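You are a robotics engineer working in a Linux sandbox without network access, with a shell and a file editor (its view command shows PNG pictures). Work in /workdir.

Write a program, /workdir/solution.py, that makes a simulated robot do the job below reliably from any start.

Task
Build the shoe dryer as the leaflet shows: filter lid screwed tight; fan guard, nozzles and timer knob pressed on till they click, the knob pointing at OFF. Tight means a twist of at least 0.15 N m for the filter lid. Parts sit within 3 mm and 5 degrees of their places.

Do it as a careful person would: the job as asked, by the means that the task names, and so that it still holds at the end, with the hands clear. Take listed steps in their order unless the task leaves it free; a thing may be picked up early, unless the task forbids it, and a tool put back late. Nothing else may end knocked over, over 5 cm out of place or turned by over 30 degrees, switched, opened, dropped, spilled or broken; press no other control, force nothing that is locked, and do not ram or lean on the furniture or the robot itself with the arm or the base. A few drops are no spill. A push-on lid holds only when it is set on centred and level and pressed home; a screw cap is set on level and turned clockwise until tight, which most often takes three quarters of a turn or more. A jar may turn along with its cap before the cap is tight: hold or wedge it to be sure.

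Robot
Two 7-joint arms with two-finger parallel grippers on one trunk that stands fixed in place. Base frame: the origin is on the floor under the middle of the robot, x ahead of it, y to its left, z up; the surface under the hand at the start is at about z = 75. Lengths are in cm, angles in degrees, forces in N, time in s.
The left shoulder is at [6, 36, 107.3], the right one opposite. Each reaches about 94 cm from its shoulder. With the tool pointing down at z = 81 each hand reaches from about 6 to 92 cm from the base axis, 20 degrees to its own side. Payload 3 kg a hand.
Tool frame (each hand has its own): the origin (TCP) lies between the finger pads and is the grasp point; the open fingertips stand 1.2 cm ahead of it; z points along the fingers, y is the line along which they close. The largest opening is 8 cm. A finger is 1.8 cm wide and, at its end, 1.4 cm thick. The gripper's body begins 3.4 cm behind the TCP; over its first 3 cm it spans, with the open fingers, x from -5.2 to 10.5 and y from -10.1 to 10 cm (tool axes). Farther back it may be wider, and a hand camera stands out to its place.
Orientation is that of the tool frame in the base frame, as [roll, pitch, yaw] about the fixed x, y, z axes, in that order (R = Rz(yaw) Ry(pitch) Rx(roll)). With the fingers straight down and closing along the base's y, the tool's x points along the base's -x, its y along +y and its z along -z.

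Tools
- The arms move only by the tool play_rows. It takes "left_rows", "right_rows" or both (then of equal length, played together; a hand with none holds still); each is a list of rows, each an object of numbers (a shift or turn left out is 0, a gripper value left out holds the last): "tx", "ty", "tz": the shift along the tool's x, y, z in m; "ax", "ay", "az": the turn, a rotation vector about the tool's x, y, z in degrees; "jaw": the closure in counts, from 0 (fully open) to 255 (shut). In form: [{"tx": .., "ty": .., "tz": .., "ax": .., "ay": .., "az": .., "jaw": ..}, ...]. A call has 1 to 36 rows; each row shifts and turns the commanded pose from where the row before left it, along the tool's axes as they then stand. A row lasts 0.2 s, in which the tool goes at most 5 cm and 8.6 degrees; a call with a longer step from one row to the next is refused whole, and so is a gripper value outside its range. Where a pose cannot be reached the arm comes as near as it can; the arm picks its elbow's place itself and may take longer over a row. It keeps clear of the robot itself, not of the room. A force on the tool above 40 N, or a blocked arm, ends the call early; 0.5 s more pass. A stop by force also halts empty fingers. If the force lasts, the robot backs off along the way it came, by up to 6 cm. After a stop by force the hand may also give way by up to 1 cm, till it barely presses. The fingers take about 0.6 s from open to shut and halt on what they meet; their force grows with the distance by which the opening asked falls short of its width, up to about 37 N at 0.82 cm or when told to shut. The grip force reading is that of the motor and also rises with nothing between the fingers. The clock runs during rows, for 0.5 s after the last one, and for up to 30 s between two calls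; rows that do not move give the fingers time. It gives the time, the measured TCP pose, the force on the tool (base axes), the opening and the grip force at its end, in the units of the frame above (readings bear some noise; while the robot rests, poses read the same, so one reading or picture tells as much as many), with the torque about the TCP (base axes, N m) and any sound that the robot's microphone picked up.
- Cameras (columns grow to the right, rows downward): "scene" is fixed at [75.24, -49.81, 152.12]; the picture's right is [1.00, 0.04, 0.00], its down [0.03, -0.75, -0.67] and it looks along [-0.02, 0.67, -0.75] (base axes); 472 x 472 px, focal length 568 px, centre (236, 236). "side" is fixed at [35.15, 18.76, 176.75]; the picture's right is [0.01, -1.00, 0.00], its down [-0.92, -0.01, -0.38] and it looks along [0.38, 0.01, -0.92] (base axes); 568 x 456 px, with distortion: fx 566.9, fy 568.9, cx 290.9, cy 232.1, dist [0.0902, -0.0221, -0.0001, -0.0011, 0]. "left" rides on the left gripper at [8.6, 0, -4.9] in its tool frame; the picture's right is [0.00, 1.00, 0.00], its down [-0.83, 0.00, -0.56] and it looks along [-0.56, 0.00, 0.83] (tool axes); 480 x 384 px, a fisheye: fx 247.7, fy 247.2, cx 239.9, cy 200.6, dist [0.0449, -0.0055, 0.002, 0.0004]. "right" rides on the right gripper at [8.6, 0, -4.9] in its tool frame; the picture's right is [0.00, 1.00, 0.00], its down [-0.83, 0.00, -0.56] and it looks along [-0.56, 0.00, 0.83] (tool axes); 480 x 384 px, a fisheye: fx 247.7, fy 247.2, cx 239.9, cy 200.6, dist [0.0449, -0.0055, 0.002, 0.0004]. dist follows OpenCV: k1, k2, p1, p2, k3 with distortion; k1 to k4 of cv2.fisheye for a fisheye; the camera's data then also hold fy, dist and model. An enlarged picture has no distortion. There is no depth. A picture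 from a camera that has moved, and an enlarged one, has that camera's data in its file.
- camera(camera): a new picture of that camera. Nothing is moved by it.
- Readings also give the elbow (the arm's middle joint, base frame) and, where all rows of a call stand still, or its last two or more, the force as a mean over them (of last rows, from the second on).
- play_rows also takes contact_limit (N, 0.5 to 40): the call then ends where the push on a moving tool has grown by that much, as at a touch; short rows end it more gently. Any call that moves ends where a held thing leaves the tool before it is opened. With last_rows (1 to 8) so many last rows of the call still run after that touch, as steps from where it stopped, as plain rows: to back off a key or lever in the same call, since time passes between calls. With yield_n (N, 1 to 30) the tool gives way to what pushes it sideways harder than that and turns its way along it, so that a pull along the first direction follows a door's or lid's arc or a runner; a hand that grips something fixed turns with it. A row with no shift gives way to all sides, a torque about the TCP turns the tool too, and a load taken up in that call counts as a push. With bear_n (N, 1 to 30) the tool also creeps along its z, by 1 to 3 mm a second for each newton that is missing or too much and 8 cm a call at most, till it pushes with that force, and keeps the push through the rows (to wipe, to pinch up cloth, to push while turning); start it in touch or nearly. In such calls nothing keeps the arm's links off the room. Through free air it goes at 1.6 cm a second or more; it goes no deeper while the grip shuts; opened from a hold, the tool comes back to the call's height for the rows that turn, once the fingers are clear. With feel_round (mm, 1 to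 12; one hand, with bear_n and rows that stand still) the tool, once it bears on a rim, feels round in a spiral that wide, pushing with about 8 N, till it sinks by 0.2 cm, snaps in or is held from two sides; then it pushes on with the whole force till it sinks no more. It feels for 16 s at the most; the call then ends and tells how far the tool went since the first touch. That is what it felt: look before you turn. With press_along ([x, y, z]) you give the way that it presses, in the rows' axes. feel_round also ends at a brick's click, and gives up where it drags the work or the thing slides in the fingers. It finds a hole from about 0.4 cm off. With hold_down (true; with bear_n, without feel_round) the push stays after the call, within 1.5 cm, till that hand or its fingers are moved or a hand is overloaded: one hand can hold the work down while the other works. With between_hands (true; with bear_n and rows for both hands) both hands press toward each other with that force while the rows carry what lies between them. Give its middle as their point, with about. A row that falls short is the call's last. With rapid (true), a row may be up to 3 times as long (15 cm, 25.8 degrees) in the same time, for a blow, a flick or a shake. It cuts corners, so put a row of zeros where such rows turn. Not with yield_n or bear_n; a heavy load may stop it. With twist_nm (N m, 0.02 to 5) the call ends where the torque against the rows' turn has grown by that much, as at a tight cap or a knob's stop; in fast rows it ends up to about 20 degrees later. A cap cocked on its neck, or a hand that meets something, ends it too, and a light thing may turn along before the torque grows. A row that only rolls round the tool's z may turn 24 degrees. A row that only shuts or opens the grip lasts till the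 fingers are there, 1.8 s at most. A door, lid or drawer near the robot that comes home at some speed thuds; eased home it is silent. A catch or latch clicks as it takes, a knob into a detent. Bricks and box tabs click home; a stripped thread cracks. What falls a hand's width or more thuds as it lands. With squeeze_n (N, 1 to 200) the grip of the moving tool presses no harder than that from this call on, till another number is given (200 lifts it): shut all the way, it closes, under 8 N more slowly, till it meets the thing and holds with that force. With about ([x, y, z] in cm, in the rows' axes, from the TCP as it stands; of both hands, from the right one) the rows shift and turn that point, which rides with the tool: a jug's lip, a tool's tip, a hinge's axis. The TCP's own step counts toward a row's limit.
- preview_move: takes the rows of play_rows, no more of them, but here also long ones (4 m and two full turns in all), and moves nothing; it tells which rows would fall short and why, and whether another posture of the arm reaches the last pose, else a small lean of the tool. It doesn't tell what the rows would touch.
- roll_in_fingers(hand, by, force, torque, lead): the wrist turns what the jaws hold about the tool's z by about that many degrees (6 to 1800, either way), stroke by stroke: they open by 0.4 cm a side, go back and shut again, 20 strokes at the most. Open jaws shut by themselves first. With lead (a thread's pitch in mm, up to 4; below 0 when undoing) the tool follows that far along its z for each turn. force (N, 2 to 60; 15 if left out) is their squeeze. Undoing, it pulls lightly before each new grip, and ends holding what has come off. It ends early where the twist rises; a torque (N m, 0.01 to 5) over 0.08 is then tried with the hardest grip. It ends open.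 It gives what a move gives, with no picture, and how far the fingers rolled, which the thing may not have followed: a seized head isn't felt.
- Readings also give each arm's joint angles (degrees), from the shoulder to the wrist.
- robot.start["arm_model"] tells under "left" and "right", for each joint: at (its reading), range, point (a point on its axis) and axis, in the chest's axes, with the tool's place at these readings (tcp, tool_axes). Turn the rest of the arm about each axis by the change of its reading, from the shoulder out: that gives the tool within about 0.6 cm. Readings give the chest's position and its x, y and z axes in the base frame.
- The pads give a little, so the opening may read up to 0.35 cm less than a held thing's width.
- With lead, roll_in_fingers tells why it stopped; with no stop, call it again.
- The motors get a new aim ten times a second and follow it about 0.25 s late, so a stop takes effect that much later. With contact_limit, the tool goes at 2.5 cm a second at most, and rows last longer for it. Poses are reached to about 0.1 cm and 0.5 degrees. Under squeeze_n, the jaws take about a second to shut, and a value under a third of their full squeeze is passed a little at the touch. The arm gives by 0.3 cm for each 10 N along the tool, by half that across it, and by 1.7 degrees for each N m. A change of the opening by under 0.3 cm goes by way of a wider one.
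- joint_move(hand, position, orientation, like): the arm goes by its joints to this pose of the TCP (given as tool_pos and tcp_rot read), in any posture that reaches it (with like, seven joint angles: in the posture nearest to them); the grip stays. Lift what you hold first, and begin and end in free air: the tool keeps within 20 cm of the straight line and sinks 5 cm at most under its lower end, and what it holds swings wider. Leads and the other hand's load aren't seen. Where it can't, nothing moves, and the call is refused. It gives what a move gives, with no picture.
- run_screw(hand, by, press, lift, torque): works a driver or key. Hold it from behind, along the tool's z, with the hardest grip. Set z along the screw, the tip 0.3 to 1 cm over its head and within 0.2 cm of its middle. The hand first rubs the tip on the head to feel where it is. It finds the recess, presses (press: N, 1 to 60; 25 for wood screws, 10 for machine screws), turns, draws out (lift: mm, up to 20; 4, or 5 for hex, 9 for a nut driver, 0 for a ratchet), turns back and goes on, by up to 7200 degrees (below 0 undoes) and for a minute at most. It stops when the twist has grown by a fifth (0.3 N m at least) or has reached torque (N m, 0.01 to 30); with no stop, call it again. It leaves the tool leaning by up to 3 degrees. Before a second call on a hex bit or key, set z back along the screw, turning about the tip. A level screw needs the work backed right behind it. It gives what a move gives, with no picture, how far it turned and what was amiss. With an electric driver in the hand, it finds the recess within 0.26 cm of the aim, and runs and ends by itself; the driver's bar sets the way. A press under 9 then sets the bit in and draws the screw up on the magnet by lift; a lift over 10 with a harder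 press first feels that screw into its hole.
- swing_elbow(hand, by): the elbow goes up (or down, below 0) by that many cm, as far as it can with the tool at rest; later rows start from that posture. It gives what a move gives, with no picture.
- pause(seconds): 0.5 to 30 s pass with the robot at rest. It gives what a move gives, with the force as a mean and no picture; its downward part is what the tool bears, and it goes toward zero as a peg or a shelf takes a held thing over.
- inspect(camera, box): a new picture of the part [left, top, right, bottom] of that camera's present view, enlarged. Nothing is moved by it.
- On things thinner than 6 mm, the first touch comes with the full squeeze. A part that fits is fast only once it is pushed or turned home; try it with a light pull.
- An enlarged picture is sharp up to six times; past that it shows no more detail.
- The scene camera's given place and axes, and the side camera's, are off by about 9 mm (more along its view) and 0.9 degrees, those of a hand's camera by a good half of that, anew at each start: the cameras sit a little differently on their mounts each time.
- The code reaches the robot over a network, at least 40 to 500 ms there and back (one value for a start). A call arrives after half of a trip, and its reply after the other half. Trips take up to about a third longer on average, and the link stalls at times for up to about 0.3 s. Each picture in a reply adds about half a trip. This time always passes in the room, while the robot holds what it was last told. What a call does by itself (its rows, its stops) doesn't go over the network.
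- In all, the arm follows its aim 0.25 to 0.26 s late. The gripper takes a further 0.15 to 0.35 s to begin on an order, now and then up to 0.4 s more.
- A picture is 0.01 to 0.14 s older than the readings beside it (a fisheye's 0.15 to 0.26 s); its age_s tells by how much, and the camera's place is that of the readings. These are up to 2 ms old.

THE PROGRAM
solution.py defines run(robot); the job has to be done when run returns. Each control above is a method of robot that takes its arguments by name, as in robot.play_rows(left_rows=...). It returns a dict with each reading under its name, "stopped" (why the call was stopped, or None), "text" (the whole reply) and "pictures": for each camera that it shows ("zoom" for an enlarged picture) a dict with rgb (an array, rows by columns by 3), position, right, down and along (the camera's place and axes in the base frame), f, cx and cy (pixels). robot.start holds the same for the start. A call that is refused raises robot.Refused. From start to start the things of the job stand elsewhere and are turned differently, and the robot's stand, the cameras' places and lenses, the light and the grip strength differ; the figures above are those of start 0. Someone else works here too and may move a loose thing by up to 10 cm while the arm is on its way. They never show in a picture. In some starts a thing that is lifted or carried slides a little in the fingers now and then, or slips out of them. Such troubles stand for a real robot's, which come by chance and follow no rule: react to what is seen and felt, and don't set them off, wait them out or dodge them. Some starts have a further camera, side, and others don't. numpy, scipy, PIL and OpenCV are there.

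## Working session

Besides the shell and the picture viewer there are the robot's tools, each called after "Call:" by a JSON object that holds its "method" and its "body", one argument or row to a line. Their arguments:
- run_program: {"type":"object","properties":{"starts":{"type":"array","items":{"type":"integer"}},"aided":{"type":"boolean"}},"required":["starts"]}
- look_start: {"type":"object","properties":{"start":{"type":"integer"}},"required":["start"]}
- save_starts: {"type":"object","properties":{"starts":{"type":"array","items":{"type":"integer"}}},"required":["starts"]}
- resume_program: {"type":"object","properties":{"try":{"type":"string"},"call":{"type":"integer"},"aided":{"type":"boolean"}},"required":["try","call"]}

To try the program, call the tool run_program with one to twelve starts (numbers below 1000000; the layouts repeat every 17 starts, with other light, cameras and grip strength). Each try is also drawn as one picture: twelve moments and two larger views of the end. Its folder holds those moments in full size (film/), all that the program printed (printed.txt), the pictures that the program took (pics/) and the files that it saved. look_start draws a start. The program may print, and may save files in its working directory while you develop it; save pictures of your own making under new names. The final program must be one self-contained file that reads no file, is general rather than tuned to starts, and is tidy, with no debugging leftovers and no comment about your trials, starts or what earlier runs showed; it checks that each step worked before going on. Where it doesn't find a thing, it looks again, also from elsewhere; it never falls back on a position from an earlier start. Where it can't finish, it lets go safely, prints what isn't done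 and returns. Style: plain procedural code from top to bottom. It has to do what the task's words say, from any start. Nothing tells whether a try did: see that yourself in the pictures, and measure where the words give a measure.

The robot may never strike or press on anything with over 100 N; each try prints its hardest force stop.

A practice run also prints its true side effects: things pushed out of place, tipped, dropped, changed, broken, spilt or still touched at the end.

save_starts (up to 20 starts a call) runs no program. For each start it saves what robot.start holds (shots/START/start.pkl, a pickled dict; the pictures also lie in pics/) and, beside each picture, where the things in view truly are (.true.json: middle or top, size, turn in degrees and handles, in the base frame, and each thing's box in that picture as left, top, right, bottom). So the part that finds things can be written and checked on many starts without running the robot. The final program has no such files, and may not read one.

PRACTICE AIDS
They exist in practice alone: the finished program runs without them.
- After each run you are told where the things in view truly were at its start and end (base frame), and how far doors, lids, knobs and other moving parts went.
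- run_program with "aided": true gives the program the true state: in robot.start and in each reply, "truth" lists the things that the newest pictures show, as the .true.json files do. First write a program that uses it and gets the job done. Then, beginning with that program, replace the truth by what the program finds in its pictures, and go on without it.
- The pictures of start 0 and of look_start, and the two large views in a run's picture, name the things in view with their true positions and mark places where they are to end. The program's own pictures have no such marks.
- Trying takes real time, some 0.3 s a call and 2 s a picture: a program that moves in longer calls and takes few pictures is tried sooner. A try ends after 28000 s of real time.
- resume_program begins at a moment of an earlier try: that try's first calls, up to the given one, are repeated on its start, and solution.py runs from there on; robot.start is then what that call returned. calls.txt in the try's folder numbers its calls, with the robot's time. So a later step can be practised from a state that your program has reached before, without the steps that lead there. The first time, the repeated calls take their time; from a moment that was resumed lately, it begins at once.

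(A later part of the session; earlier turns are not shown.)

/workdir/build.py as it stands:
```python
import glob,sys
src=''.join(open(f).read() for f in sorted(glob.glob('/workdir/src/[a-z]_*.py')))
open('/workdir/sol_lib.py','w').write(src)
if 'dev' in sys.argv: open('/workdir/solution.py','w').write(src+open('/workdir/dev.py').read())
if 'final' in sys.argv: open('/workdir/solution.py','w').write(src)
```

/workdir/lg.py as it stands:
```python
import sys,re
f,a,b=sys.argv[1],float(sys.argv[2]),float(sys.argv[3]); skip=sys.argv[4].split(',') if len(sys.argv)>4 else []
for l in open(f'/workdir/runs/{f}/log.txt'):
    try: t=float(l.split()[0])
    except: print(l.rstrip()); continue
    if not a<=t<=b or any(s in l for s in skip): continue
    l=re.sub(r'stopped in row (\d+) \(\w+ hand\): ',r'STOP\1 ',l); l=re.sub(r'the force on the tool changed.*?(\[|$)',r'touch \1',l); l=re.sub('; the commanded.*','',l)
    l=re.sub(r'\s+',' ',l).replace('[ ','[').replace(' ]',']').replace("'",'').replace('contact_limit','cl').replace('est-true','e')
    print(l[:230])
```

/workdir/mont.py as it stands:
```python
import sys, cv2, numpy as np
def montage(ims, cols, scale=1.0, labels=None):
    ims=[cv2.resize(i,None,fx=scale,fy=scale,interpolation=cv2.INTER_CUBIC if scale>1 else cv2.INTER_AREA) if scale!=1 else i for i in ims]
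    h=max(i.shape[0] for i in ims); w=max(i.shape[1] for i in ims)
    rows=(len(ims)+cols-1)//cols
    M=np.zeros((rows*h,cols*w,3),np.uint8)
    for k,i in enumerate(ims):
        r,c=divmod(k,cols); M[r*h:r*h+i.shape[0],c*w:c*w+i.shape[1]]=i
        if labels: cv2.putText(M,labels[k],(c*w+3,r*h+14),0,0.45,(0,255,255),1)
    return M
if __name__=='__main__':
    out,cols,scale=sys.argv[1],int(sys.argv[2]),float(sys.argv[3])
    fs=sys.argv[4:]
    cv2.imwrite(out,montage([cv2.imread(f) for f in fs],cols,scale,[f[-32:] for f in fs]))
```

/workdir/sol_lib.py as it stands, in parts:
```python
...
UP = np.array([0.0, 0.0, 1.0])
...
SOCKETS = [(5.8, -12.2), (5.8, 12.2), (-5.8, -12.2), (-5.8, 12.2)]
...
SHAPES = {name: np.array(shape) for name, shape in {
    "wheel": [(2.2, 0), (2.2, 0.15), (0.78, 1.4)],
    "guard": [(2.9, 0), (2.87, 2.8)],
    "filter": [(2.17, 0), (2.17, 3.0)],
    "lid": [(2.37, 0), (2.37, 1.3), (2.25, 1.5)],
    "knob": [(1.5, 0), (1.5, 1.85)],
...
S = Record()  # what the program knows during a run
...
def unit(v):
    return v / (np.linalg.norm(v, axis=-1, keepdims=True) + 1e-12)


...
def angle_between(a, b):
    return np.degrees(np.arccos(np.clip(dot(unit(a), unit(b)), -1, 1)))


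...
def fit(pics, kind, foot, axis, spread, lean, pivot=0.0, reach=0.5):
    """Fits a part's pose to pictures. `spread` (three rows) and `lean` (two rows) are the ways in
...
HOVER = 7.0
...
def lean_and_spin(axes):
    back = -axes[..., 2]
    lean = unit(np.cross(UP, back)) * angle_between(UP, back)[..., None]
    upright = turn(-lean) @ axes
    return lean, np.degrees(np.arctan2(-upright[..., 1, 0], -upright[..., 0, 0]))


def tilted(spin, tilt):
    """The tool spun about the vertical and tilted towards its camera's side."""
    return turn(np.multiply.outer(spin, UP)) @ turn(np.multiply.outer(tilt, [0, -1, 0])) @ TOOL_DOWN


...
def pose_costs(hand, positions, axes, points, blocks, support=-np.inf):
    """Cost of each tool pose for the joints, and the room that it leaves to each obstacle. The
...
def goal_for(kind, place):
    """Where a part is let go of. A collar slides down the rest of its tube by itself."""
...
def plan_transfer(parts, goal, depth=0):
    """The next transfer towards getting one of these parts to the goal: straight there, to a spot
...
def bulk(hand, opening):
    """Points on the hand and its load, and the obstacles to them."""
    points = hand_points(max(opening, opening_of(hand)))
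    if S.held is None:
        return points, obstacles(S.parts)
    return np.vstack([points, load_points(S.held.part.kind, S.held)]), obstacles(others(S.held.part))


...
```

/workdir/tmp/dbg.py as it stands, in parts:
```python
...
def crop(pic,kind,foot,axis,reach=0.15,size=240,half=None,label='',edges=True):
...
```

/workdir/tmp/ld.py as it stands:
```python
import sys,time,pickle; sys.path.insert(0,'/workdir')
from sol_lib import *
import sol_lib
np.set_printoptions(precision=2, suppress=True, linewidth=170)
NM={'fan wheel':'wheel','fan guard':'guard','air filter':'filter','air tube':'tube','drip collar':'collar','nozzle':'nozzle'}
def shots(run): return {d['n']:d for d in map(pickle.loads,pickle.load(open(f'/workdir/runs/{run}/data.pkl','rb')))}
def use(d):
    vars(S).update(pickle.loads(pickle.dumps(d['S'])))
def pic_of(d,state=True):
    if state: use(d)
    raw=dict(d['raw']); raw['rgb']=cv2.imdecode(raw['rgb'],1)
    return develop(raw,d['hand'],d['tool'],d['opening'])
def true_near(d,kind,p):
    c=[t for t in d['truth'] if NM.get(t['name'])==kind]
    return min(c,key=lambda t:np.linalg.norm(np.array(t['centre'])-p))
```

```bash
cd /workdir && grep -n "PLAN\|MISHAP" runs/009_start5/log.txt | cut -c1-170 | head -50
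```

```text
22:  37.1 #31 PLAN wheel left at [62.63 47.92 75.5 ] spin -0 tilt 0 roll 0 open 5.7 cost 0.9/1.2 to (5.2, 0.0) [82.77 23.74 81.3 ]
36:  82.4 #55 PLAN guard left at [62.84 57.12 75.5 ] spin 60 tilt 6 roll 0 open 7.1 cost 1.7/1.7 to (5.2, 0.0) [82.77 23.74 80.6 ]
49: 112.0 #77 PLAN filter left at [55.22 -3.88 75.5 ] spin -24 tilt 0 roll 0 open 5.6 cost 0.0/0.0 to (-5.0, 4.0) [72.51 27.6  80.9 ]
62: 140.9 #98 PLAN lid left at [ 55.39 -13.23  75.5 ] spin 42 tilt 0 roll 0 open 6.0 cost 0.3/0.3 to (-5.0, 4.0) [72.51 27.6  84.27]
76: 246.0 #119 PLAN knob left at [77.56 -0.94 75.5 ] spin 66 tilt 0 roll -5 open 4.3 cost 1.8/2.1 to (-5.0, -4.5) [72.63 19.1  80.8 ]
83: 268.1 #129 MISHAP the knob slipped out
93: 288.8 #146 PLAN knob left at [78.07 -1.09 75.5 ] spin 72 tilt 0 roll -5 open 7.9 cost 2.8/3.2 to (-5.0, -4.5) [72.63 19.1  80.8 ]
109: 326.6 #171 PLAN tube left at [85.03 51.97 75.5 ] spin 24 tilt 18 roll 0 open 3.9 cost 0.3/0.3 to (5.8, -12.2) [83.54 11.55 80.6 ]
122: 358.3 #194 PLAN tube left at [77.85 -7.7  75.5 ] spin -30 tilt 24 roll 0 open 3.9 cost 0.5/0.5 to (5.8, 12.2) [83.2  35.95 80.6 ]
137: 388.6 #219 PLAN tube right at [ 78.13 -13.86  75.5 ] spin 30 tilt 18 roll 0 open 3.9 cost 0.3/0.3 to (-5.8, -12.2) [71.94 11.39 80.6 ]
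151: 420.4 #242 PLAN tube left at [85.31 58.16 75.5 ] spin 60 tilt 24 roll 0 open 3.9 cost 0.7/0.9 to (-5.8, 12.2) [71.6  35.79 80.6 ]
165: 458.9 #269 PLAN collar left at [70.17 -3.28 75.5 ] spin 30 tilt 18 roll 0 open 6.9 cost 0.7/0.7 to (5.8, -12.2) [83.48 11.52 92.59]
177: 489.4 #289 PLAN collar left at [ 70.56 -12.44  75.5 ] spin -24 tilt 18 roll 0 open 6.9 cost 0.9/0.9 to (5.8, 12.2) [83.31 35.7  92.6 ]
189: 520.3 #311 PLAN collar left at [77.52 47.56 75.5 ] spin 66 tilt -18 roll 0 open 6.9 cost 2.0/2.1 to (-5.8, -12.2) [71.95 11.4  92.59]
201: 550.1 #332 PLAN collar left at [77.83 56.76 75.5 ] spin -138 tilt -24 roll 0 open 6.9 cost 3.9/3.9 to (-5.8, 12.2) [71.59 35.77 92.59]
213: 584.0 #351 PLAN nozzle left at [ 62.49 -12.76  75.5 ] spin -54 tilt 12 roll 0 open 5.2 cost 0.1/0.5 to (5.8, -12.2) [83.48 11.52 94.29]
227: 614.6 #373 PLAN nozzle left at [62.1  -3.62 75.5 ] spin -24 tilt 6 roll 0 open 5.2 cost 0.0/0.1 to (5.8, 12.2) [83.31 35.7  94.3 ]
233: 632.8 #385 MISHAP the nozzle slipped out
241: 652.1 #401 PLAN nozzle left at [62.1  -9.78 75.5 ] spin -36 tilt 6 roll 0 open 5.2 cost 0.0/0.1 to (5.8, 12.2) [83.31 35.7  94.3 ]
245: 664.1 #408 MISHAP the nozzle is no longer where it was
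252: 683.7 #424 PLAN nozzle left at [62.19 -9.87 75.5 ] spin -42 tilt 6 roll 0 open 5.2 cost 0.0/0.1 to (5.8, 12.2) [83.31 35.7  94.3 ]
256: 695.7 #431 MISHAP the nozzle is no longer where it was
263: 715.7 #447 PLAN nozzle left at [62.16 -9.91 75.5 ] spin -42 tilt 6 roll 0 open 5.2 cost 0.0/0.1 to (5.8, 12.2) [83.31 35.7  94.3 ]
267: 730.7 #454 MISHAP the nozzle is no longer where it was
274: 753.1 #470 PLAN nozzle left at [62.17 -9.84 75.5 ] spin -36 tilt 6 roll 0 open 5.2 cost 0.0/0.1 to (5.8, 12.2) [83.31 35.7  94.3 ]
278: 765.7 #477 MISHAP the nozzle is no longer where it was
285: 786.8 #493 PLAN nozzle left at [62.21 -9.91 75.5 ] spin -42 tilt 6 roll 0 open 5.2 cost 0.0/0.1 to (5.8, 12.2) [83.31 35.7  94.3 ]
289: 798.2 #500 MISHAP the nozzle is no longer where it was
296: 818.3 #516 PLAN nozzle left at [62.19 -9.94 75.5 ] spin -42 tilt 6 roll 0 open 5.2 cost 0.0/0.1 to (5.8, 12.2) [83.31 35.7  94.3 ]
300: 830.3 #523 MISHAP the nozzle is no longer where it was
307: 852.3 #539 PLAN nozzle left at [62.09 -9.77 75.5 ] spin -36 tilt 6 roll 0 open 5.2 cost 0.0/0.1 to (5.8, 12.2) [83.31 35.7  94.3 ]
311: 864.2 #546 MISHAP the nozzle is no longer where it was
318: 885.6 #562 MISHAP the nozzle could not be fitted
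```

```bash
cd /workdir && python3 build.py && cat > tmp/t18.py <<'EOF'
from ld import *
D=shots('009_start0'); print(sorted(D)[-60:-20])
d=D[322]; use(d); S.held=None
hand='left'
S.reply={'left_opening':6.9,'right_opening':8}
for p in S.parts: print(p.kind,p.foot,p.place)
start=d['tool']
parts=[p for p in S.parts if p.kind=='collar' and p.place is None]
plan=plan_transfer(parts,goal_for('collar',SOCKETS[1]))
pk=plan.pick; print(pk.position,lean_and_spin(pk.axes),pk.cost)
end=(pk.position+HOVER*UP,pk.axes)
points,blocks=bulk(hand,pk.opening)
c,room=pose_costs(hand,np.array([start[0],end[0]]),np.array([start[1],end[1]]),points,blocks); print(c,room.min(1))
for rise in range(0,24,2):
    c,room=pose_costs(hand,np.array([end[0]+rise*UP]),np.array([end[1]]),points,blocks); print(rise,c,room.min(),room.argmin())
for sp in range(-180,180,15):
    c,room=pose_costs(hand,np.array([end[0]+18*UP]),np.array([tilted(sp,-18)]),points,blocks); print(sp,c,room.min(),room.argmin())
EOF
cd tmp && OMP_NUM_THREADS=1 python3 t18.py
```

```text
[59, 68, 79, 83, 91, 99, 103, 112, 123, 129, 140, 147, 157, 166, 167, 177, 187, 188, 197, 205, 206, 210, 220, 229, 233, 244, 256, 260, 270, 277, 281, 290, 299, 303, 311, 322, 327, 331, 337, 345]
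collar [78.77 -4.45 75.5 ] None
nozzle [70.82 -5.47 75.5 ] None
nozzle [ 71.98 -14.6   75.5 ] None
collar [ 79.94 -13.59  75.5 ] None
nozzle [62.01 45.03 75.5 ] None
collar [70.06 45.04 75.5 ] None
wheel [81.81 19.15 81.31] (5.2, 0.0)
collar [82.5   7.08 92.36] (5.8, -12.2)
nozzle [62.04 54.17 75.5 ] None
filter [71.58 23.12 80.82] (-5.0, 4.0)
lid [71.5  23.11 83.86] (-5.0, 4.0)
knob [71.59 14.54 80.45] (-5.0, -4.5)
tube [71.    6.86 80.59] (-5.8, -12.2)
guard [81.8  19.27 80.56] (5.2, 0.0)
tube [82.34 31.39 80.59] (5.8, 12.2)
tube [82.58  6.98 80.6 ] (5.8, -12.2)
tube [70.72 31.24 80.59] (-5.8, 12.2)
[69.99 45.1  77.12] (array([-12.04, -13.38,   0.  ]), np.float64(138.0)) 1.6405607864510228
[0.44 0.39] [4.49 3.92]
0 [0.39] 3.9182252883911133 4
2 [0.27] 7.060489463806152 16
4 [0.24] 7.060489463806152 16
6 [0.24] 7.292722988128662 16
8 [inf] -9.0 0
10 [inf] -9.0 0
12 [inf] -9.0 0
14 [inf] -9.0 0
16 [inf] -9.0 0
18 [inf] -9.0 0
20 [inf] -9.0 0
22 [inf] -9.0 0
-180 [0.48] 9.497360992431641 18
-165 [0.42] 9.645752716064454 18
-150 [0.36] 10.47232894897461 18
-135 [0.3] 11.920761871337891 18
-120 [0.26] 11.44990234375 18
-105 [0.21] 10.89856414794922 18
-90 [0.18] 10.94004135131836 18
-75 [0.14] 10.89856414794922 18
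-60 [0.1] 11.44990234375 18
-45 [0.07] 11.920761871337891 18
-30 [0.03] 10.47232894897461 18
-15 [0.] 9.645752716064454 18
0 [0.] 9.497360992431641 18
15 [0.] 8.654007720947266 18
30 [0.] 8.347584533691407 18
45 [0.03] 8.2947509765625 18
60 [0.07] 9.012173461914063 18
75 [0.1] 8.418667602539063 18
90 [0.14] 8.200707244873048 18
105 [0.17] 8.418667602539063 18
120 [0.21] 9.012173461914063 18
135 [inf] -9.0 0
150 [inf] -9.0 0
165 [inf] -9.0 0
```

```bash
cd /workdir && cat > tmp/t19.py <<'EOF'
from ld import *
from dbg import *
import sol_lib as L
tiles=[]
for run in ('009_start0','009_start3','009_start5'):
    D=shots(run); ns=sorted(D)
    for i,n in enumerate(ns):
        d=D[n]
        if d['S']['held'] is None or d['S']['held'].part.kind!='tube': continue
        pic=pic_of(d); pos,R=d['tool']; H=S.held
        foot,axis=pos+R@H.foot,R@H.axis
        t=true_near(d,'tube',foot+7.5*axis)
        # nominal with vertical assumption: pitch from pick hover pose
        Rp=D[ns[i-1]]['tool'][1]; ax=UP@Rp; ax[1]=0; ax=unit(ax)
        gp=H.foot+13*H.axis; gp[0]=0; f0=pos+R@(gp-13*ax); a0=R@ax
        out=[]
        for r in (1.3,1.27,1.24):
            L.SHAPES['tube']=np.array([(r-.1,0),(r,.15),(r,14.85),(r-.1,15)])
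            f,a,sh=fit([pic],'tube',f0,a0,(R*[0.2,0.1,0.5]).T,np.array([R[:,1]*3,R[:,0]*0.5]),13,0.4)
            out.append(f"r{r} dfoot {(f-f0)@R} dtop {(f+15*a-f0-15*a0)@R} {sh:.2f}")
        print(run[-1],n,'nom-true',(f0+7.5*a0-t['centre'])@R,'tilt %.1f'%angle_between(a0,UP),t['tilt'],'|',' | '.join(out))
        if len(tiles)<6: tiles.append(crop(pic,'tube',f,a,size=400,label=f'{run} {n}'))
cv2.imwrite('a.png',np.vstack([np.hstack(tiles[:3]),np.hstack(tiles[3:6])]))
EOF
cd tmp && OMP_NUM_THREADS=1 python3 t19.py
```

```text
0 140 nom-true [-0.09  0.06 -0.02] tilt 0.4 0 | r1.3 dfoot [ 0.05 -0.04  0.03] dtop [0.02 0.02 0.02] 0.96 | r1.27 dfoot [ 0.22 -0.04 -0.05] dtop [ 0.17  0.02 -0.07] 0.98 | r1.24 dfoot [ 0.4  -0.04 -0.08] dtop [ 0.3   0.02 -0.14] 0.96
0 157 nom-true [-0.27 -0.03  0.03] tilt 1.0 1 | r1.3 dfoot [ 0.28  0.02 -0.16] dtop [-0.11 -0.01  0.02] 0.97 | r1.27 dfoot [ 0.32  0.01 -0.15] dtop [ 0.15 -0.   -0.08] 0.98 | r1.24 dfoot [ 0.35  0.01 -0.15] dtop [ 0.4  -0.01 -0.17] 0.97
0 220 nom-true [-0.17 -0.02  0.05] tilt 2.3 2 | r1.3 dfoot [-0.05 -0.07  0.01] dtop [ 0.1  -0.08 -0.02] 0.85 | r1.27 dfoot [ 0.15 -0.06 -0.06] dtop [ 0.27 -0.08 -0.08] 0.87 | r1.24 dfoot [ 0.32 -0.06 -0.12] dtop [ 0.45 -0.08 -0.15] 0.85
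0 244 nom-true [-0.03  0.08  0.01] tilt 1.6 2 | r1.3 dfoot [-0.09 -0.11  0.  ] dtop [-0.22 -0.06  0.02] 0.87 | r1.27 dfoot [ 0.1  -0.11 -0.05] dtop [-0.07 -0.07 -0.04] 0.87 | r1.24 dfoot [ 0.32 -0.1  -0.11] dtop [ 0.08 -0.07 -0.09] 0.86
0 270 nom-true [-0.03  0.04 -0.01] tilt 1.3 1 | r1.3 dfoot [ 0.04 -0.13  0.02] dtop [-0.05 -0.09  0.02] 0.92 | r1.27 dfoot [ 0.21 -0.12 -0.03] dtop [ 0.07 -0.09 -0.03] 0.94 | r1.24 dfoot [ 0.42 -0.11 -0.08] dtop [ 0.19 -0.1  -0.07] 0.90
0 290 nom-true [ 0.02 -0.03  0.  ] tilt 2.2 2 | r1.3 dfoot [-0.16  0.05 -0.01] dtop [-0.03 -0.07 -0.01] 0.93 | r1.27 dfoot [ 0.03  0.05 -0.07] dtop [ 0.12 -0.07 -0.07] 0.95 | r1.24 dfoot [ 0.25  0.05 -0.13] dtop [ 0.26 -0.07 -0.13] 0.93
3 162 nom-true [-0.14 -0.04  0.01] tilt 0.6 1 | r1.3 dfoot [ 0.1   0.08 -0.01] dtop [-0.05  0.01  0.01] 0.87 | r1.27 dfoot [ 0.29  0.07 -0.07] dtop [ 0.09  0.02 -0.05] 0.90 | r1.24 dfoot [ 0.51  0.06 -0.14] dtop [ 0.23  0.02 -0.11] 0.87
3 185 nom-true [-0.06 -0.01 -0.  ] tilt 2.9 3 | r1.3 dfoot [-0.27  0.05  0.07] dtop [0.05 0.01 0.01] 0.91 | r1.27 dfoot [ 0.06  0.05 -0.03] dtop [ 0.18  0.   -0.05] 0.88 | r1.24 dfoot [ 0.18  0.04 -0.08] dtop [ 0.38  0.   -0.12] 0.91
3 212 nom-true [-0.57  0.05 -2.7 ] tilt 1.3 1 | r1.3 dfoot [0.1  0.02 0.24] dtop [0.03 0.02 0.24] 0.87 | r1.27 dfoot [ 0.25  0.01 -0.31] dtop [ 0.13  0.02 -0.3 ] 0.91 | r1.24 dfoot [ 0.46  0.01 -0.33] dtop [ 0.29  0.01 -0.31] 0.89
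5 185 nom-true [-0.14  0.02  0.02] tilt 0.9 1 | r1.3 dfoot [0.04 0.06 0.01] dtop [ 0.11 -0.01 -0.01] 0.91 | r1.27 dfoot [ 0.2   0.06 -0.05] dtop [ 0.32 -0.02 -0.09] 0.93 | r1.24 dfoot [ 0.3   0.05 -0.09] dtop [ 0.55 -0.02 -0.17] 0.92
5 209 nom-true [-0.04  0.05 -0.02] tilt 1.5 1 | r1.3 dfoot [-0.8  -0.08  0.23] dtop [ 0.05  0.01 -0.12] 0.93 | r1.27 dfoot [-0.57 -0.08  0.15] dtop [ 0.21  0.01 -0.18] 0.96 | r1.24 dfoot [-0.21 -0.06  0.02] dtop [ 0.3  -0.01 -0.19] 0.91
5 234 nom-true [-0.19  0.03  0.08] tilt 1.4 1 | r1.3 dfoot [-0.02 -0.05  0.03] dtop [-0.06  0.03  0.04] 0.97 | r1.27 dfoot [ 0.09 -0.05  0.  ] dtop [ 0.2   0.03 -0.03] 0.97 | r1.24 dfoot [ 0.33 -0.04 -0.08] dtop [ 0.35  0.03 -0.09] 0.94
5 258 nom-true [-0.16 -0.01  0.02] tilt 0.7 1 | r1.3 dfoot [ 0.1  -0.02 -0.07] dtop [-0.05  0.02 -0.  ] 0.96 | r1.27 dfoot [ 0.18 -0.02 -0.09] dtop [ 0.2   0.02 -0.1 ] 0.96 | r1.24 dfoot [ 0.31 -0.01 -0.13] dtop [ 0.41  0.01 -0.17] 0.96
```

View /workdir/tmp/a.png

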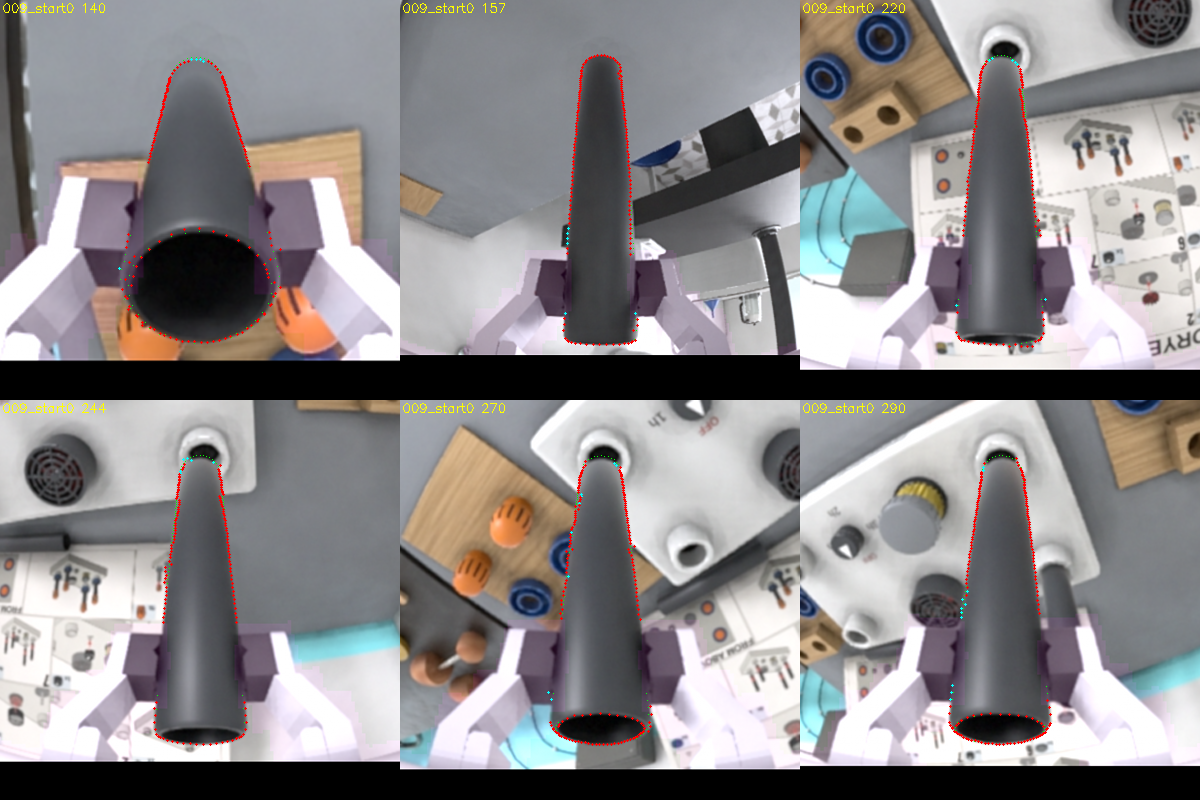

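```bash
cd /workdir && cat > tmp/t20.py <<'EOF'
from ld import *
from dbg import *
D=shots('009_start3'); d=D[212]; pic=pic_of(d); pos,R=d['tool']; H=S.held
foot,axis=pos+R@H.foot,R@H.axis
print([ (t['name'],t['centre'],t['tilt']) for t in d['truth'] if 'tube' in t['name']], foot)
ims=[cv2.imdecode(D[n]['raw']['rgb'],1)[...,::-1] for n in (185,212,223)]
cv2.imwrite('a.png',np.hstack(ims))
EOF
cd tmp && OMP_NUM_THREADS=1 python3 t20.py
```

```text
[('air tube', [80.0, -1.9, 76.8], 90), ('air tube', [79.3, -6.8, 83.0], 0), ('air tube', [87.8, 33.6, 76.3], 90), ('air tube', [64.3, 9.2, 91.5], 1)] [64.69  9.43 86.74]
```

View /workdir/tmp/a.png

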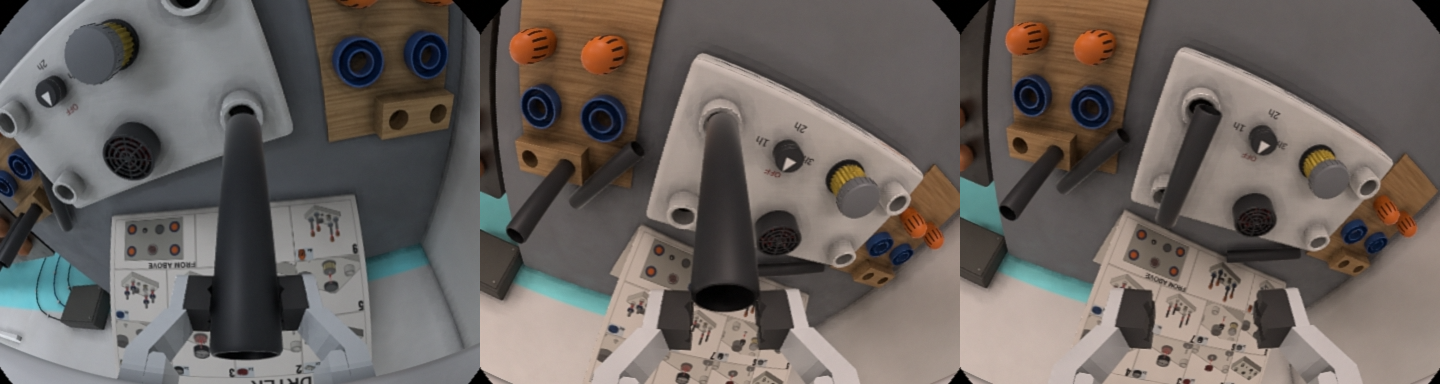

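```bash
cd /workdir && python3 lg.py 009_start5 258 270; python3 lg.py 009_start5 620 634; sed -n 1,5p runs/009_start5/calls.txt; grep -n "^38[0-6]" runs/009_start5/calls.txt | cut -c1-200; cat tmp/t13.py
```

```text
 258.5 #121 travelled left [77.54 -0.93 84.2] err [-0.12 0.11 0.07] 0.3 [30. 63. -6. 54. 5. 58. 91.] 
 259.6 #123 fit knob [77.51 -0.94 75.5] moved [-0.06 0. -0.] turned 0.0 share 0.75 
 259.6 #124 arrow 21.2 match 0.98 
 261.0 #126 play l 9 {cl: 5} [77.61 -1.12 77.06] [-175.1 0.1 -113.8] F [-0.2 -0.4 -0.8] open 4.29 
 264.2 #128 play l 1 {squeeze_n: 30} [77.45 -0.89 77.2] [-174.6 -0.2 -114.3] F [-0.2 1.1 0.1] open 2.97 
 265.8 #129 play l 8 {} [77.56 -0.93 83.56] [-174.9 0. -113.8] F [-0.8 0.2 -1.7] open 0.0 STOP8 the held thing left the tool 
 268.1 #129 MISHAP the knob slipped out 
 268.1 #130 play l 1 {} [77.52 -0.9 83.54] [-175.1 0. -113.8] F [0.9 0.3 1.] open 7.97 
 622.5 #381 play l 9 {cl: 5} [62.05 -3.51 78.71] [179.8 5.9 156.] F [0.6 -0.5 0.1] open 5.15 
 624.9 #382 play l 1 {squeeze_n: 30} [62.03 -3.48 78.66] [179.8 5.9 156.] F [0.6 0.2 -0.1] open 3.73 
 630.6 #385 play l 12 {} [73.6 18.11 102.15] [180. 5.9 169.] F [0.2 1.7 -1.6] open 0.0 STOP8 the held thing left the tool 
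 632.8 #385 MISHAP the nozzle slipped out 
 632.8 #386 play l 1 {} [73.54 17.85 102.21] [-179.7 5.9 168.9] F [0.2 -0.1 -0.3] open 8.01 
1 1.1 s play_rows
2 3.6 s play_rows
3 4.4 s play_rows
4 5.8 s play_rows
5 6.8 s pause
380:380 622.5 s play_rows
381:381 624.9 s play_rows
382:382 626.7 s play_rows
383:383 628.8 s play_rows
384:384 630.6 s play_rows
385:385 632.8 s play_rows
386:386 634.1 s play_rows
from t5 import *
import json
def layout(s):
    st=pickle.load(open(f'/workdir/shots/{s}/start.pkl','rb')); th=json.load(open(f'/workdir/shots/{s}/pics/000_scene.true.json'))['things']
    b=[t for t in th if t['name']=='dryer base'][0]; S.base=np.r_[b['centre'][:2],b['yaw']+90]
    S.mount={'left':np.zeros(6),'right':np.zeros(6)}; S.white={'left':np.float32(170),'right':np.float32(170)}
    S.shoulder={h:np.array([6,36*k,107.3]) for h,k in SIDES.items()}
    pics=[develop(st['pictures'][h],h,(np.array(st[h+'_tool_pos']),Rotation.from_euler('xyz',st[h+'_tcp_rot'],degrees=True).as_matrix()),8) for h in SIDES]
    S.leaflet=match_leaflet(pics)[0]; S.wall=70 if s in (2,4,10) else 65
    S.parts=[Record(kind=k,foot=p,axis=UP,arrow=turn(UP*(s*97%360-180))[:,0],level=75.5,place=None) for k,p in truth_parts([{'r':{'truth':th}}])]
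    tubes=[p.foot for p in S.parts if p.kind=='tube']; S.fixtures=[]
    for t in tubes:
        o=sorted(tubes,key=lambda q:np.linalg.norm(q-t))[1]-t
        S.fixtures.append(block(t+o/2,78.3,0,(5.5,2.3),np.degrees(np.arctan2(o[1],o[0]))))
def desc(pl):
    pk=pl.pick; l,sp=lean_and_spin(pk.axes); return f"{pk.part.kind[:2]}{'>'if pl.goal.place is None else ''} {pk.hand[0]}{sp:.0f}/{pk.grip[0]:.0f}:{pl.cost:.1f}"
if __name__=='__main__':
  for s in map(int,sys.argv[1:]):
    layout(s); t0=time.time(); out=[]
    for kind,place in STEPS:
        for k in range(6):
            g=goal_for(kind,place)
            try: pl=plan_transfer([p for p in S.parts if p.kind==kind and p.place is None],g)
            except Mishap as e: out.append('!!'+str(e)); break
            p=pl.pick.part; out.append(desc(pl)); p.foot=pl.goal.foot; p.level=p.foot[2]
            if pl.goal is g:
                p.place=place; p.foot=on_deck(place,JOINS[kind].seat); break
    print(s,'|'.join(out),round(time.time()-t0),flush=True)
```

```bash
cd /workdir && cat > tmp/t21.py <<'EOF'
from ld import *
D=shots('009_start5'); ns=[n for n in sorted(D) if 372<n<410]
for n in ns: print(n,D[n]['hand'],[ (t['centre'],t['tilt']) for t in D[n]['truth'] if 'nozzle' in t['name']])
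print(D[ns[-1]]['truth'][0])
ims=[cv2.imdecode(D[n]['raw']['rgb'],1)[...,::-1] for n in ns[-4:-1]]
cv2.imwrite('a.png',np.hstack(ims))
EOF
cd tmp && OMP_NUM_THREADS=1 python3 t21.py
```

```text
373 left [([69.7, 56.9, 78.2], 0), ([62.1, -3.6, 78.2], 0), ([69.5, 47.7, 78.2], 0), ([83.5, 11.6, 96.9], 1)]
377 left [([69.7, 56.9, 78.2], 0), ([62.1, -3.6, 78.2], 0), ([69.5, 47.7, 78.2], 0), ([83.5, 11.6, 96.9], 1)]
391 left [([69.7, 56.9, 78.2], 0), ([62.9, -9.8, 77.4], 95), ([69.5, 47.7, 78.2], 0), ([83.5, 11.6, 96.9], 1)]
395 left [([69.7, 56.9, 78.2], 0), ([62.9, -9.8, 77.4], 95), ([69.5, 47.7, 78.2], 0), ([83.5, 11.6, 96.9], 1)]
401 right [([69.7, 56.9, 78.2], 0), ([62.9, -9.8, 77.4], 95), ([69.5, 47.7, 78.2], 0), ([83.5, 11.6, 96.9], 1)]
408 left [([69.7, 56.9, 78.2], 0), ([62.9, -9.8, 77.4], 95), ([69.5, 47.7, 78.2], 0), ([83.5, 11.6, 96.9], 1)]
{'name': 'dryer base', 'centre': [77.5, 23.7, 80.0], 'size': [33.0, 21.0, 10.0], 'yaw': -89.0, 'tilt': 0, 'foot_top_z': [75.0, 85.0]}
```

View /workdir/tmp/a.png

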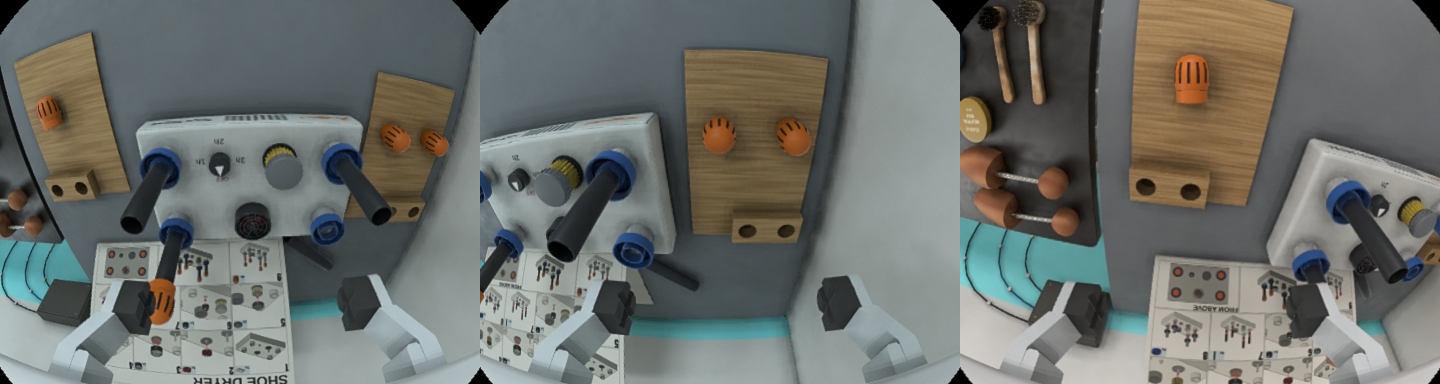

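```bash
cd /workdir && python3 lg.py 009_start5 60 246 travelled,PLAN,squeeze,"cl: 5" | cut -c1-210; python3 lg.py 009_start5 305 327 travelled,PLAN,squeeze,"cl: 5"| cut -c1-200;  python3 lg.py 009_start5 475 490 travelled,PLAN,squeeze,"cl: 5"| cut -c1-200; python3 lg.py 009_start5 598 615 travelled,PLAN,squeeze,"cl: 5"| cut -c1-200; grep -h roll runs/009_start*/log.txt | grep -v PLAN | cut -c1-420
```

```text
 60.2 #40 play l 8 {cl: 5} [62.7 47.9 76.91] [-179.9 -0.2 180.] F [-0.5 0. -0.2] open 5.68 
 71.0 #46 fit wheel held [82.82 23.85 86.56] moved [0.13 0.02 -0.03] turned 0.1 share 0.72 e [0.12 0.05 -0.04] tilt est 0.1 true 0 
 71.0 #46 place [82.86 23.75 82.73] spin 6 cost 0.3 goal [82.77 23.74 81.3] 
 74.4 #50 play l 9 {cl: 4} [82.84 23.77 82.73] [180. -0.2 -174.] F [0.2 -1.4 1.6] open 4.34 
 76.8 #51 play l 4 {bear_n: 5, yield_n: 3} [82.87 23.78 82.73] [180. -0.2 -174.] F [-2.3 -0.9 6.5] open 4.34 
 78.2 #51 let go [82.78 23.77 81.3] clicked False 
 78.2 #52 play l 1 {} [82.86 23.78 82.72] [180. -0.2 -174.] F [0.9 -0.1 0.5] open 5.71 
 82.4 #55 fit wheel [82.75 23.76 81.36] moved [-0.01 0.02 0.06] turned 0.0 share 0.62 e [-0.05 -0.04 0.06] tilt est 0.0 true 0 
 87.4 #59 fit guard [62.87 57.12 75.49] moved [0.03 0. -0.01] turned 0.0 share 0.93 e [0.07 0.02 -0.01] tilt est 0.0 true 0 
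 90.3 #63 play l 9 {cl: 5} [62.8 57.03 78.06] [-179.9 5.9 -119.8] F [0.2 0.2 0.1] open 7.12 
 101.3 #69 fit guard held [82.72 23.88 86.5] moved [-0.01 -0.01 0.01] turned 0.1 share 0.97 e [0.01 -0.03 0.] tilt est 0.1 true 0 
 101.3 #69 place [82.66 23.75 83.16] spin -6 cost 0.0 goal [82.77 23.74 80.6] 
 103.2 #72 play l 11 {cl: 4} [82.67 23.67 83.25] [179.9 6.1 173.9] F [0.9 1.8 0.9] open 5.62 
 106.0 #73 play l 4 {bear_n: 8, yield_n: 3} [82.68 23.74 83.15] [-179.9 6. 173.9] F [-1.4 3.2 7.7] open 5.62 [heard: snap] 
 107.4 #73 let go [82.8 23.72 80.59] clicked True 
 107.4 #74 play l 1 {} [82.67 23.74 83.14] [-179.8 6. 174.] F [0.6 -0.3 -0.3] open 7.14 
 112.0 #77 fit guard [82.81 23.71 80.56] moved [0.04 -0.03 -0.04] turned 0.0 share 0.79 e [0.01 0.01 -0.04] tilt est 0.0 true 0 
 117.0 #81 fit filter [55.13 -3.86 75.5] moved [-0.09 0.02 -0.] turned 0.0 share 0.93 e [-0.07 0.04 -0.] tilt est 0.0 true 0 
 118.9 #84 play l 8 {cl: 5} [55.05 -3.94 77.8] [-179.9 0. 155.8] F [0.2 -0.9 0.2] open 5.63 
 129.4 #90 fit filter held [72.52 27.54 88.35] moved [0.07 -0.03 0.03] turned 0.1 share 0.97 e [0.02 -0.06 0.05] tilt est 0.1 true 0 
 129.4 #90 place [72.49 27.61 83.22] spin -24 cost 0.0 goal [72.51 27.6 80.9] 
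 131.3 #93 play l 17 {cl: 4} [72.38 27.6 83.22] [180. -0.2 156.1] F [-0.1 0.5 -1.9] open 4.28 
 135.3 #94 play l 4 {bear_n: 6, yield_n: 3} [72.47 27.57 83.21] [179.8 -0.1 156.1] F [-1.9 -0.1 5.5] open 4.28 
 136.7 #94 let go [72.49 27.57 80.89] clicked False 
 136.7 #95 play l 1 {} [72.46 27.58 83.21] [179.7 -0.1 156.1] F [0.6 -0.6 0.1] open 5.71 
 140.9 #98 fit filter [72.51 27.58 80.9] moved [-0.01 -0.02 -0.] turned 0.0 share 0.77 e [0.01 -0.02 -0.] tilt est 0.0 true 0 
 146.4 #102 fit lid [55.56 -13.08 75.5] moved [0.17 0.15 0.] turned 0.0 share 0.97 
 148.3 #105 play l 8 {cl: 5} [55.47 -13.01 76.91] [-179.7 0.1 -138.3] F [0.7 0.3 -0.6] open 5.98 
 159.2 #111 fit lid held [72.73 27.45 88.72] moved [0.04 -0.02 0.03] turned 0.2 share 0.98 
 159.2 #111 place [72.51 27.6 85.69] spin -24 cost 0.0 goal [72.51 27.6 84.27] 
 160.6 #113 play l 5 {cl: 4} [72.44 27.6 85.71] [179.7 0. 155.8] F [-0.8 -0.1 -0.5] open 4.74 STOP5 touch 
 162.5 #114 play l 4 {bear_n: 4, yield_n: 3} [72.44 27.6 85.71] [179.7 0. 155.8] F [-2.1 0.4 4.2] open 4.74 
 163.9 #115 roll l 0 {by: 1800, force: 20, torque: 0.25, lead: 1.25} [72.53 27.6 85.35] [180. -0.2 17.9] F [0.4 0.7 -0.3] open 7.2 the twist at the wrist rose to the torque asked for [fingers rolled: 1052.0, st
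 242.0 #115 let go [72.53 27.6 83.93] clicked False 
 242.0 #116 play l 1 {} [72.53 27.61 85.35] [180. -0.2 17.9] F [-0.6 -0.7 -0.8] open 6.1 
 246.0 #119 fit lid [72.54 27.62 83.94] moved [0.02 0.02 -0.33] turned 0.0 share 0.83 
 305.0 #153 fit knob [78.03 -1.08 75.5] moved [-0.03 0.02 -0.] turned 0.0 share 0.80 
 305.0 #154 arrow 37.2 match 0.98 
 306.5 #156 play l 9 {cl: 5} [76.38 -0.42 77.2] [-175.1 0.4 -108.1] F [0.2 0.5 -0.1] open 7.97 
 317.1 #162 fit knob held [72.87 18.92 85.74] moved [0.09 0.07 -0.03] turned 0.1 share 0.95 
 317.1 #162 place [72.74 19.17 82.66] spin 35 cost 1.1 goal [72.63 19.1 80.8] 
 319.0 #165 play l 8 {cl: 4} [72.7 19.22 82.68] [-179.5 0.8 -145.3] F [0.8 -1.6 1.6] open 2.88 
 321.2 #166 play l 4 {bear_n: 8, yield_n: 3} [72.73 19.18 82.59] [-179.2 0.9 -145.4] F [-2.3 -0.7 7.2] open 2.88 [heard: snap] 
 322.6 #166 let go [72.66 19.1 80.73] clicked True 
 322.6 #167 play l 1 {} [72.71 19.19 82.58] [-179. 0.9 -145.4] F [-0.9 0.1 0.5] open 4.27 
 326.6 #170 fit knob [72.65 19.16 80.58] moved [0.01 0.05 -0.22] turned 0.0 share 1.00 
 326.6 #171 arrow 1.2 match 0.97 
 479.1 #281 fit collar held [83.87 11.44 99.32] moved [0.06 -0.01 0.] turned 0.0 share 1.00 e [0.07 -0.07 0.05] tilt est 0.5 true 0 
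 479.1 #281 place [83.36 11.57 94.18] spin -24 cost 0.0 goal [83.48 11.52 92.59] 
 482.1 #285 play l 13 {cl: 4} [83.52 11.59 94.05] [-179.7 18. 155.9] F [-0.6 0.6 0.3] open 5.48 
 485.5 #285 let go [83.64 11.53 92.46] clicked False 
 485.5 #286 play l 1 {} [83.51 11.58 94.05] [179.8 18.3 155.8] F [0.6 1. -0.8] open 6.88 
 489.4 #289 fit collar [83.51 11.53 82.98] moved [-0.03 -0.02 -0.07] turned 0.0 share 0.54 e [0.11 -0.07 -0.09] tilt est 0.0 true 0 
 602.6 #363 fit nozzle held [83.21 11.55 98.8] moved [-0.02 0.02 0.02] turned 0.1 share 0.87 e [0.02 -0.05 -0.01] tilt est 0.4 true 1 
 602.6 #363 place [83.37 11.56 97.4] spin -18 cost 0.4 goal [83.48 11.52 94.29] 
 605.5 #367 play l 7 {cl: 4} [83.56 11.52 98.02] [-179.9 11.9 161.9] F [-0.3 -1. -0.7] open 3.75 STOP7 touch 
 607.4 #368 play l 4 {bear_n: 8, yield_n: 3} [83.54 11.53 97.78] [-180. 12.2 161.9] F [0.2 -0.4 6.8] open 3.75 
 608.8 #369 play l 4 {bear_n: 28, yield_n: 3} [83.63 11.51 97.27] [-180. 12.8 161.9] F [-1.4 -0.1 23.8] open 3.75 [heard: snap] 
 610.2 #369 let go [83.78 11.46 94.16] clicked True 
 610.2 #370 play l 1 {} [83.67 11.58 97.33] [-179.9 12.7 162.] F [-0.6 0.3 -0.4] open 5.15 
 614.6 #373 fit nozzle [83.52 11.54 94.16] moved [0.04 0.03 -0.13] turned 0.0 share 0.99 e [0.02 -0.06 -0.05] tilt est 0.0 true 1 
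 219.1 #118     roll l 0 {'by': 1800, 'force': 20, 'torque': 0.25, 'lead': 1.25} [71.5  23.12 85.31] [-179.9    0.2  -50.8] F [ 0.4 -0.2  0.1] open 7.15  ['fingers rolled: 1100.0', 'strokes: 7']
 288.9 #119     roll l 0 {'by': 1800, 'force': 20, 'torque': 0.25, 'lead': 1.25} [71.52 23.13 85.29] [179.9  -0.9 100.3] F [0.2 0.5 0.7] open 7.1 the twist at the wrist rose to the torque asked for ['fingers rolled: 22.0', 'strokes: 2']
 197.9 #117     roll l 0 {'by': 1800, 'force': 20, 'torque': 0.25, 'lead': 1.25} [64.76 25.48 85.51] [179.6  -0.4  13.2] F [ 0.5 -0.5 -0.2] open 7.16 the twist at the wrist rose to the torque asked for ['fingers rolled: 1062.0', 'strokes: 8']
 163.9 #115     roll l 0 {'by': 1800, 'force': 20, 'torque': 0.25, 'lead': 1.25} [72.53 27.6  85.35] [180.   -0.2  17.9] F [ 0.4  0.7 -0.3] open 7.2 the twist at the wrist rose to the torque asked for ['fingers rolled: 1052.0', 'strokes: 8']
```

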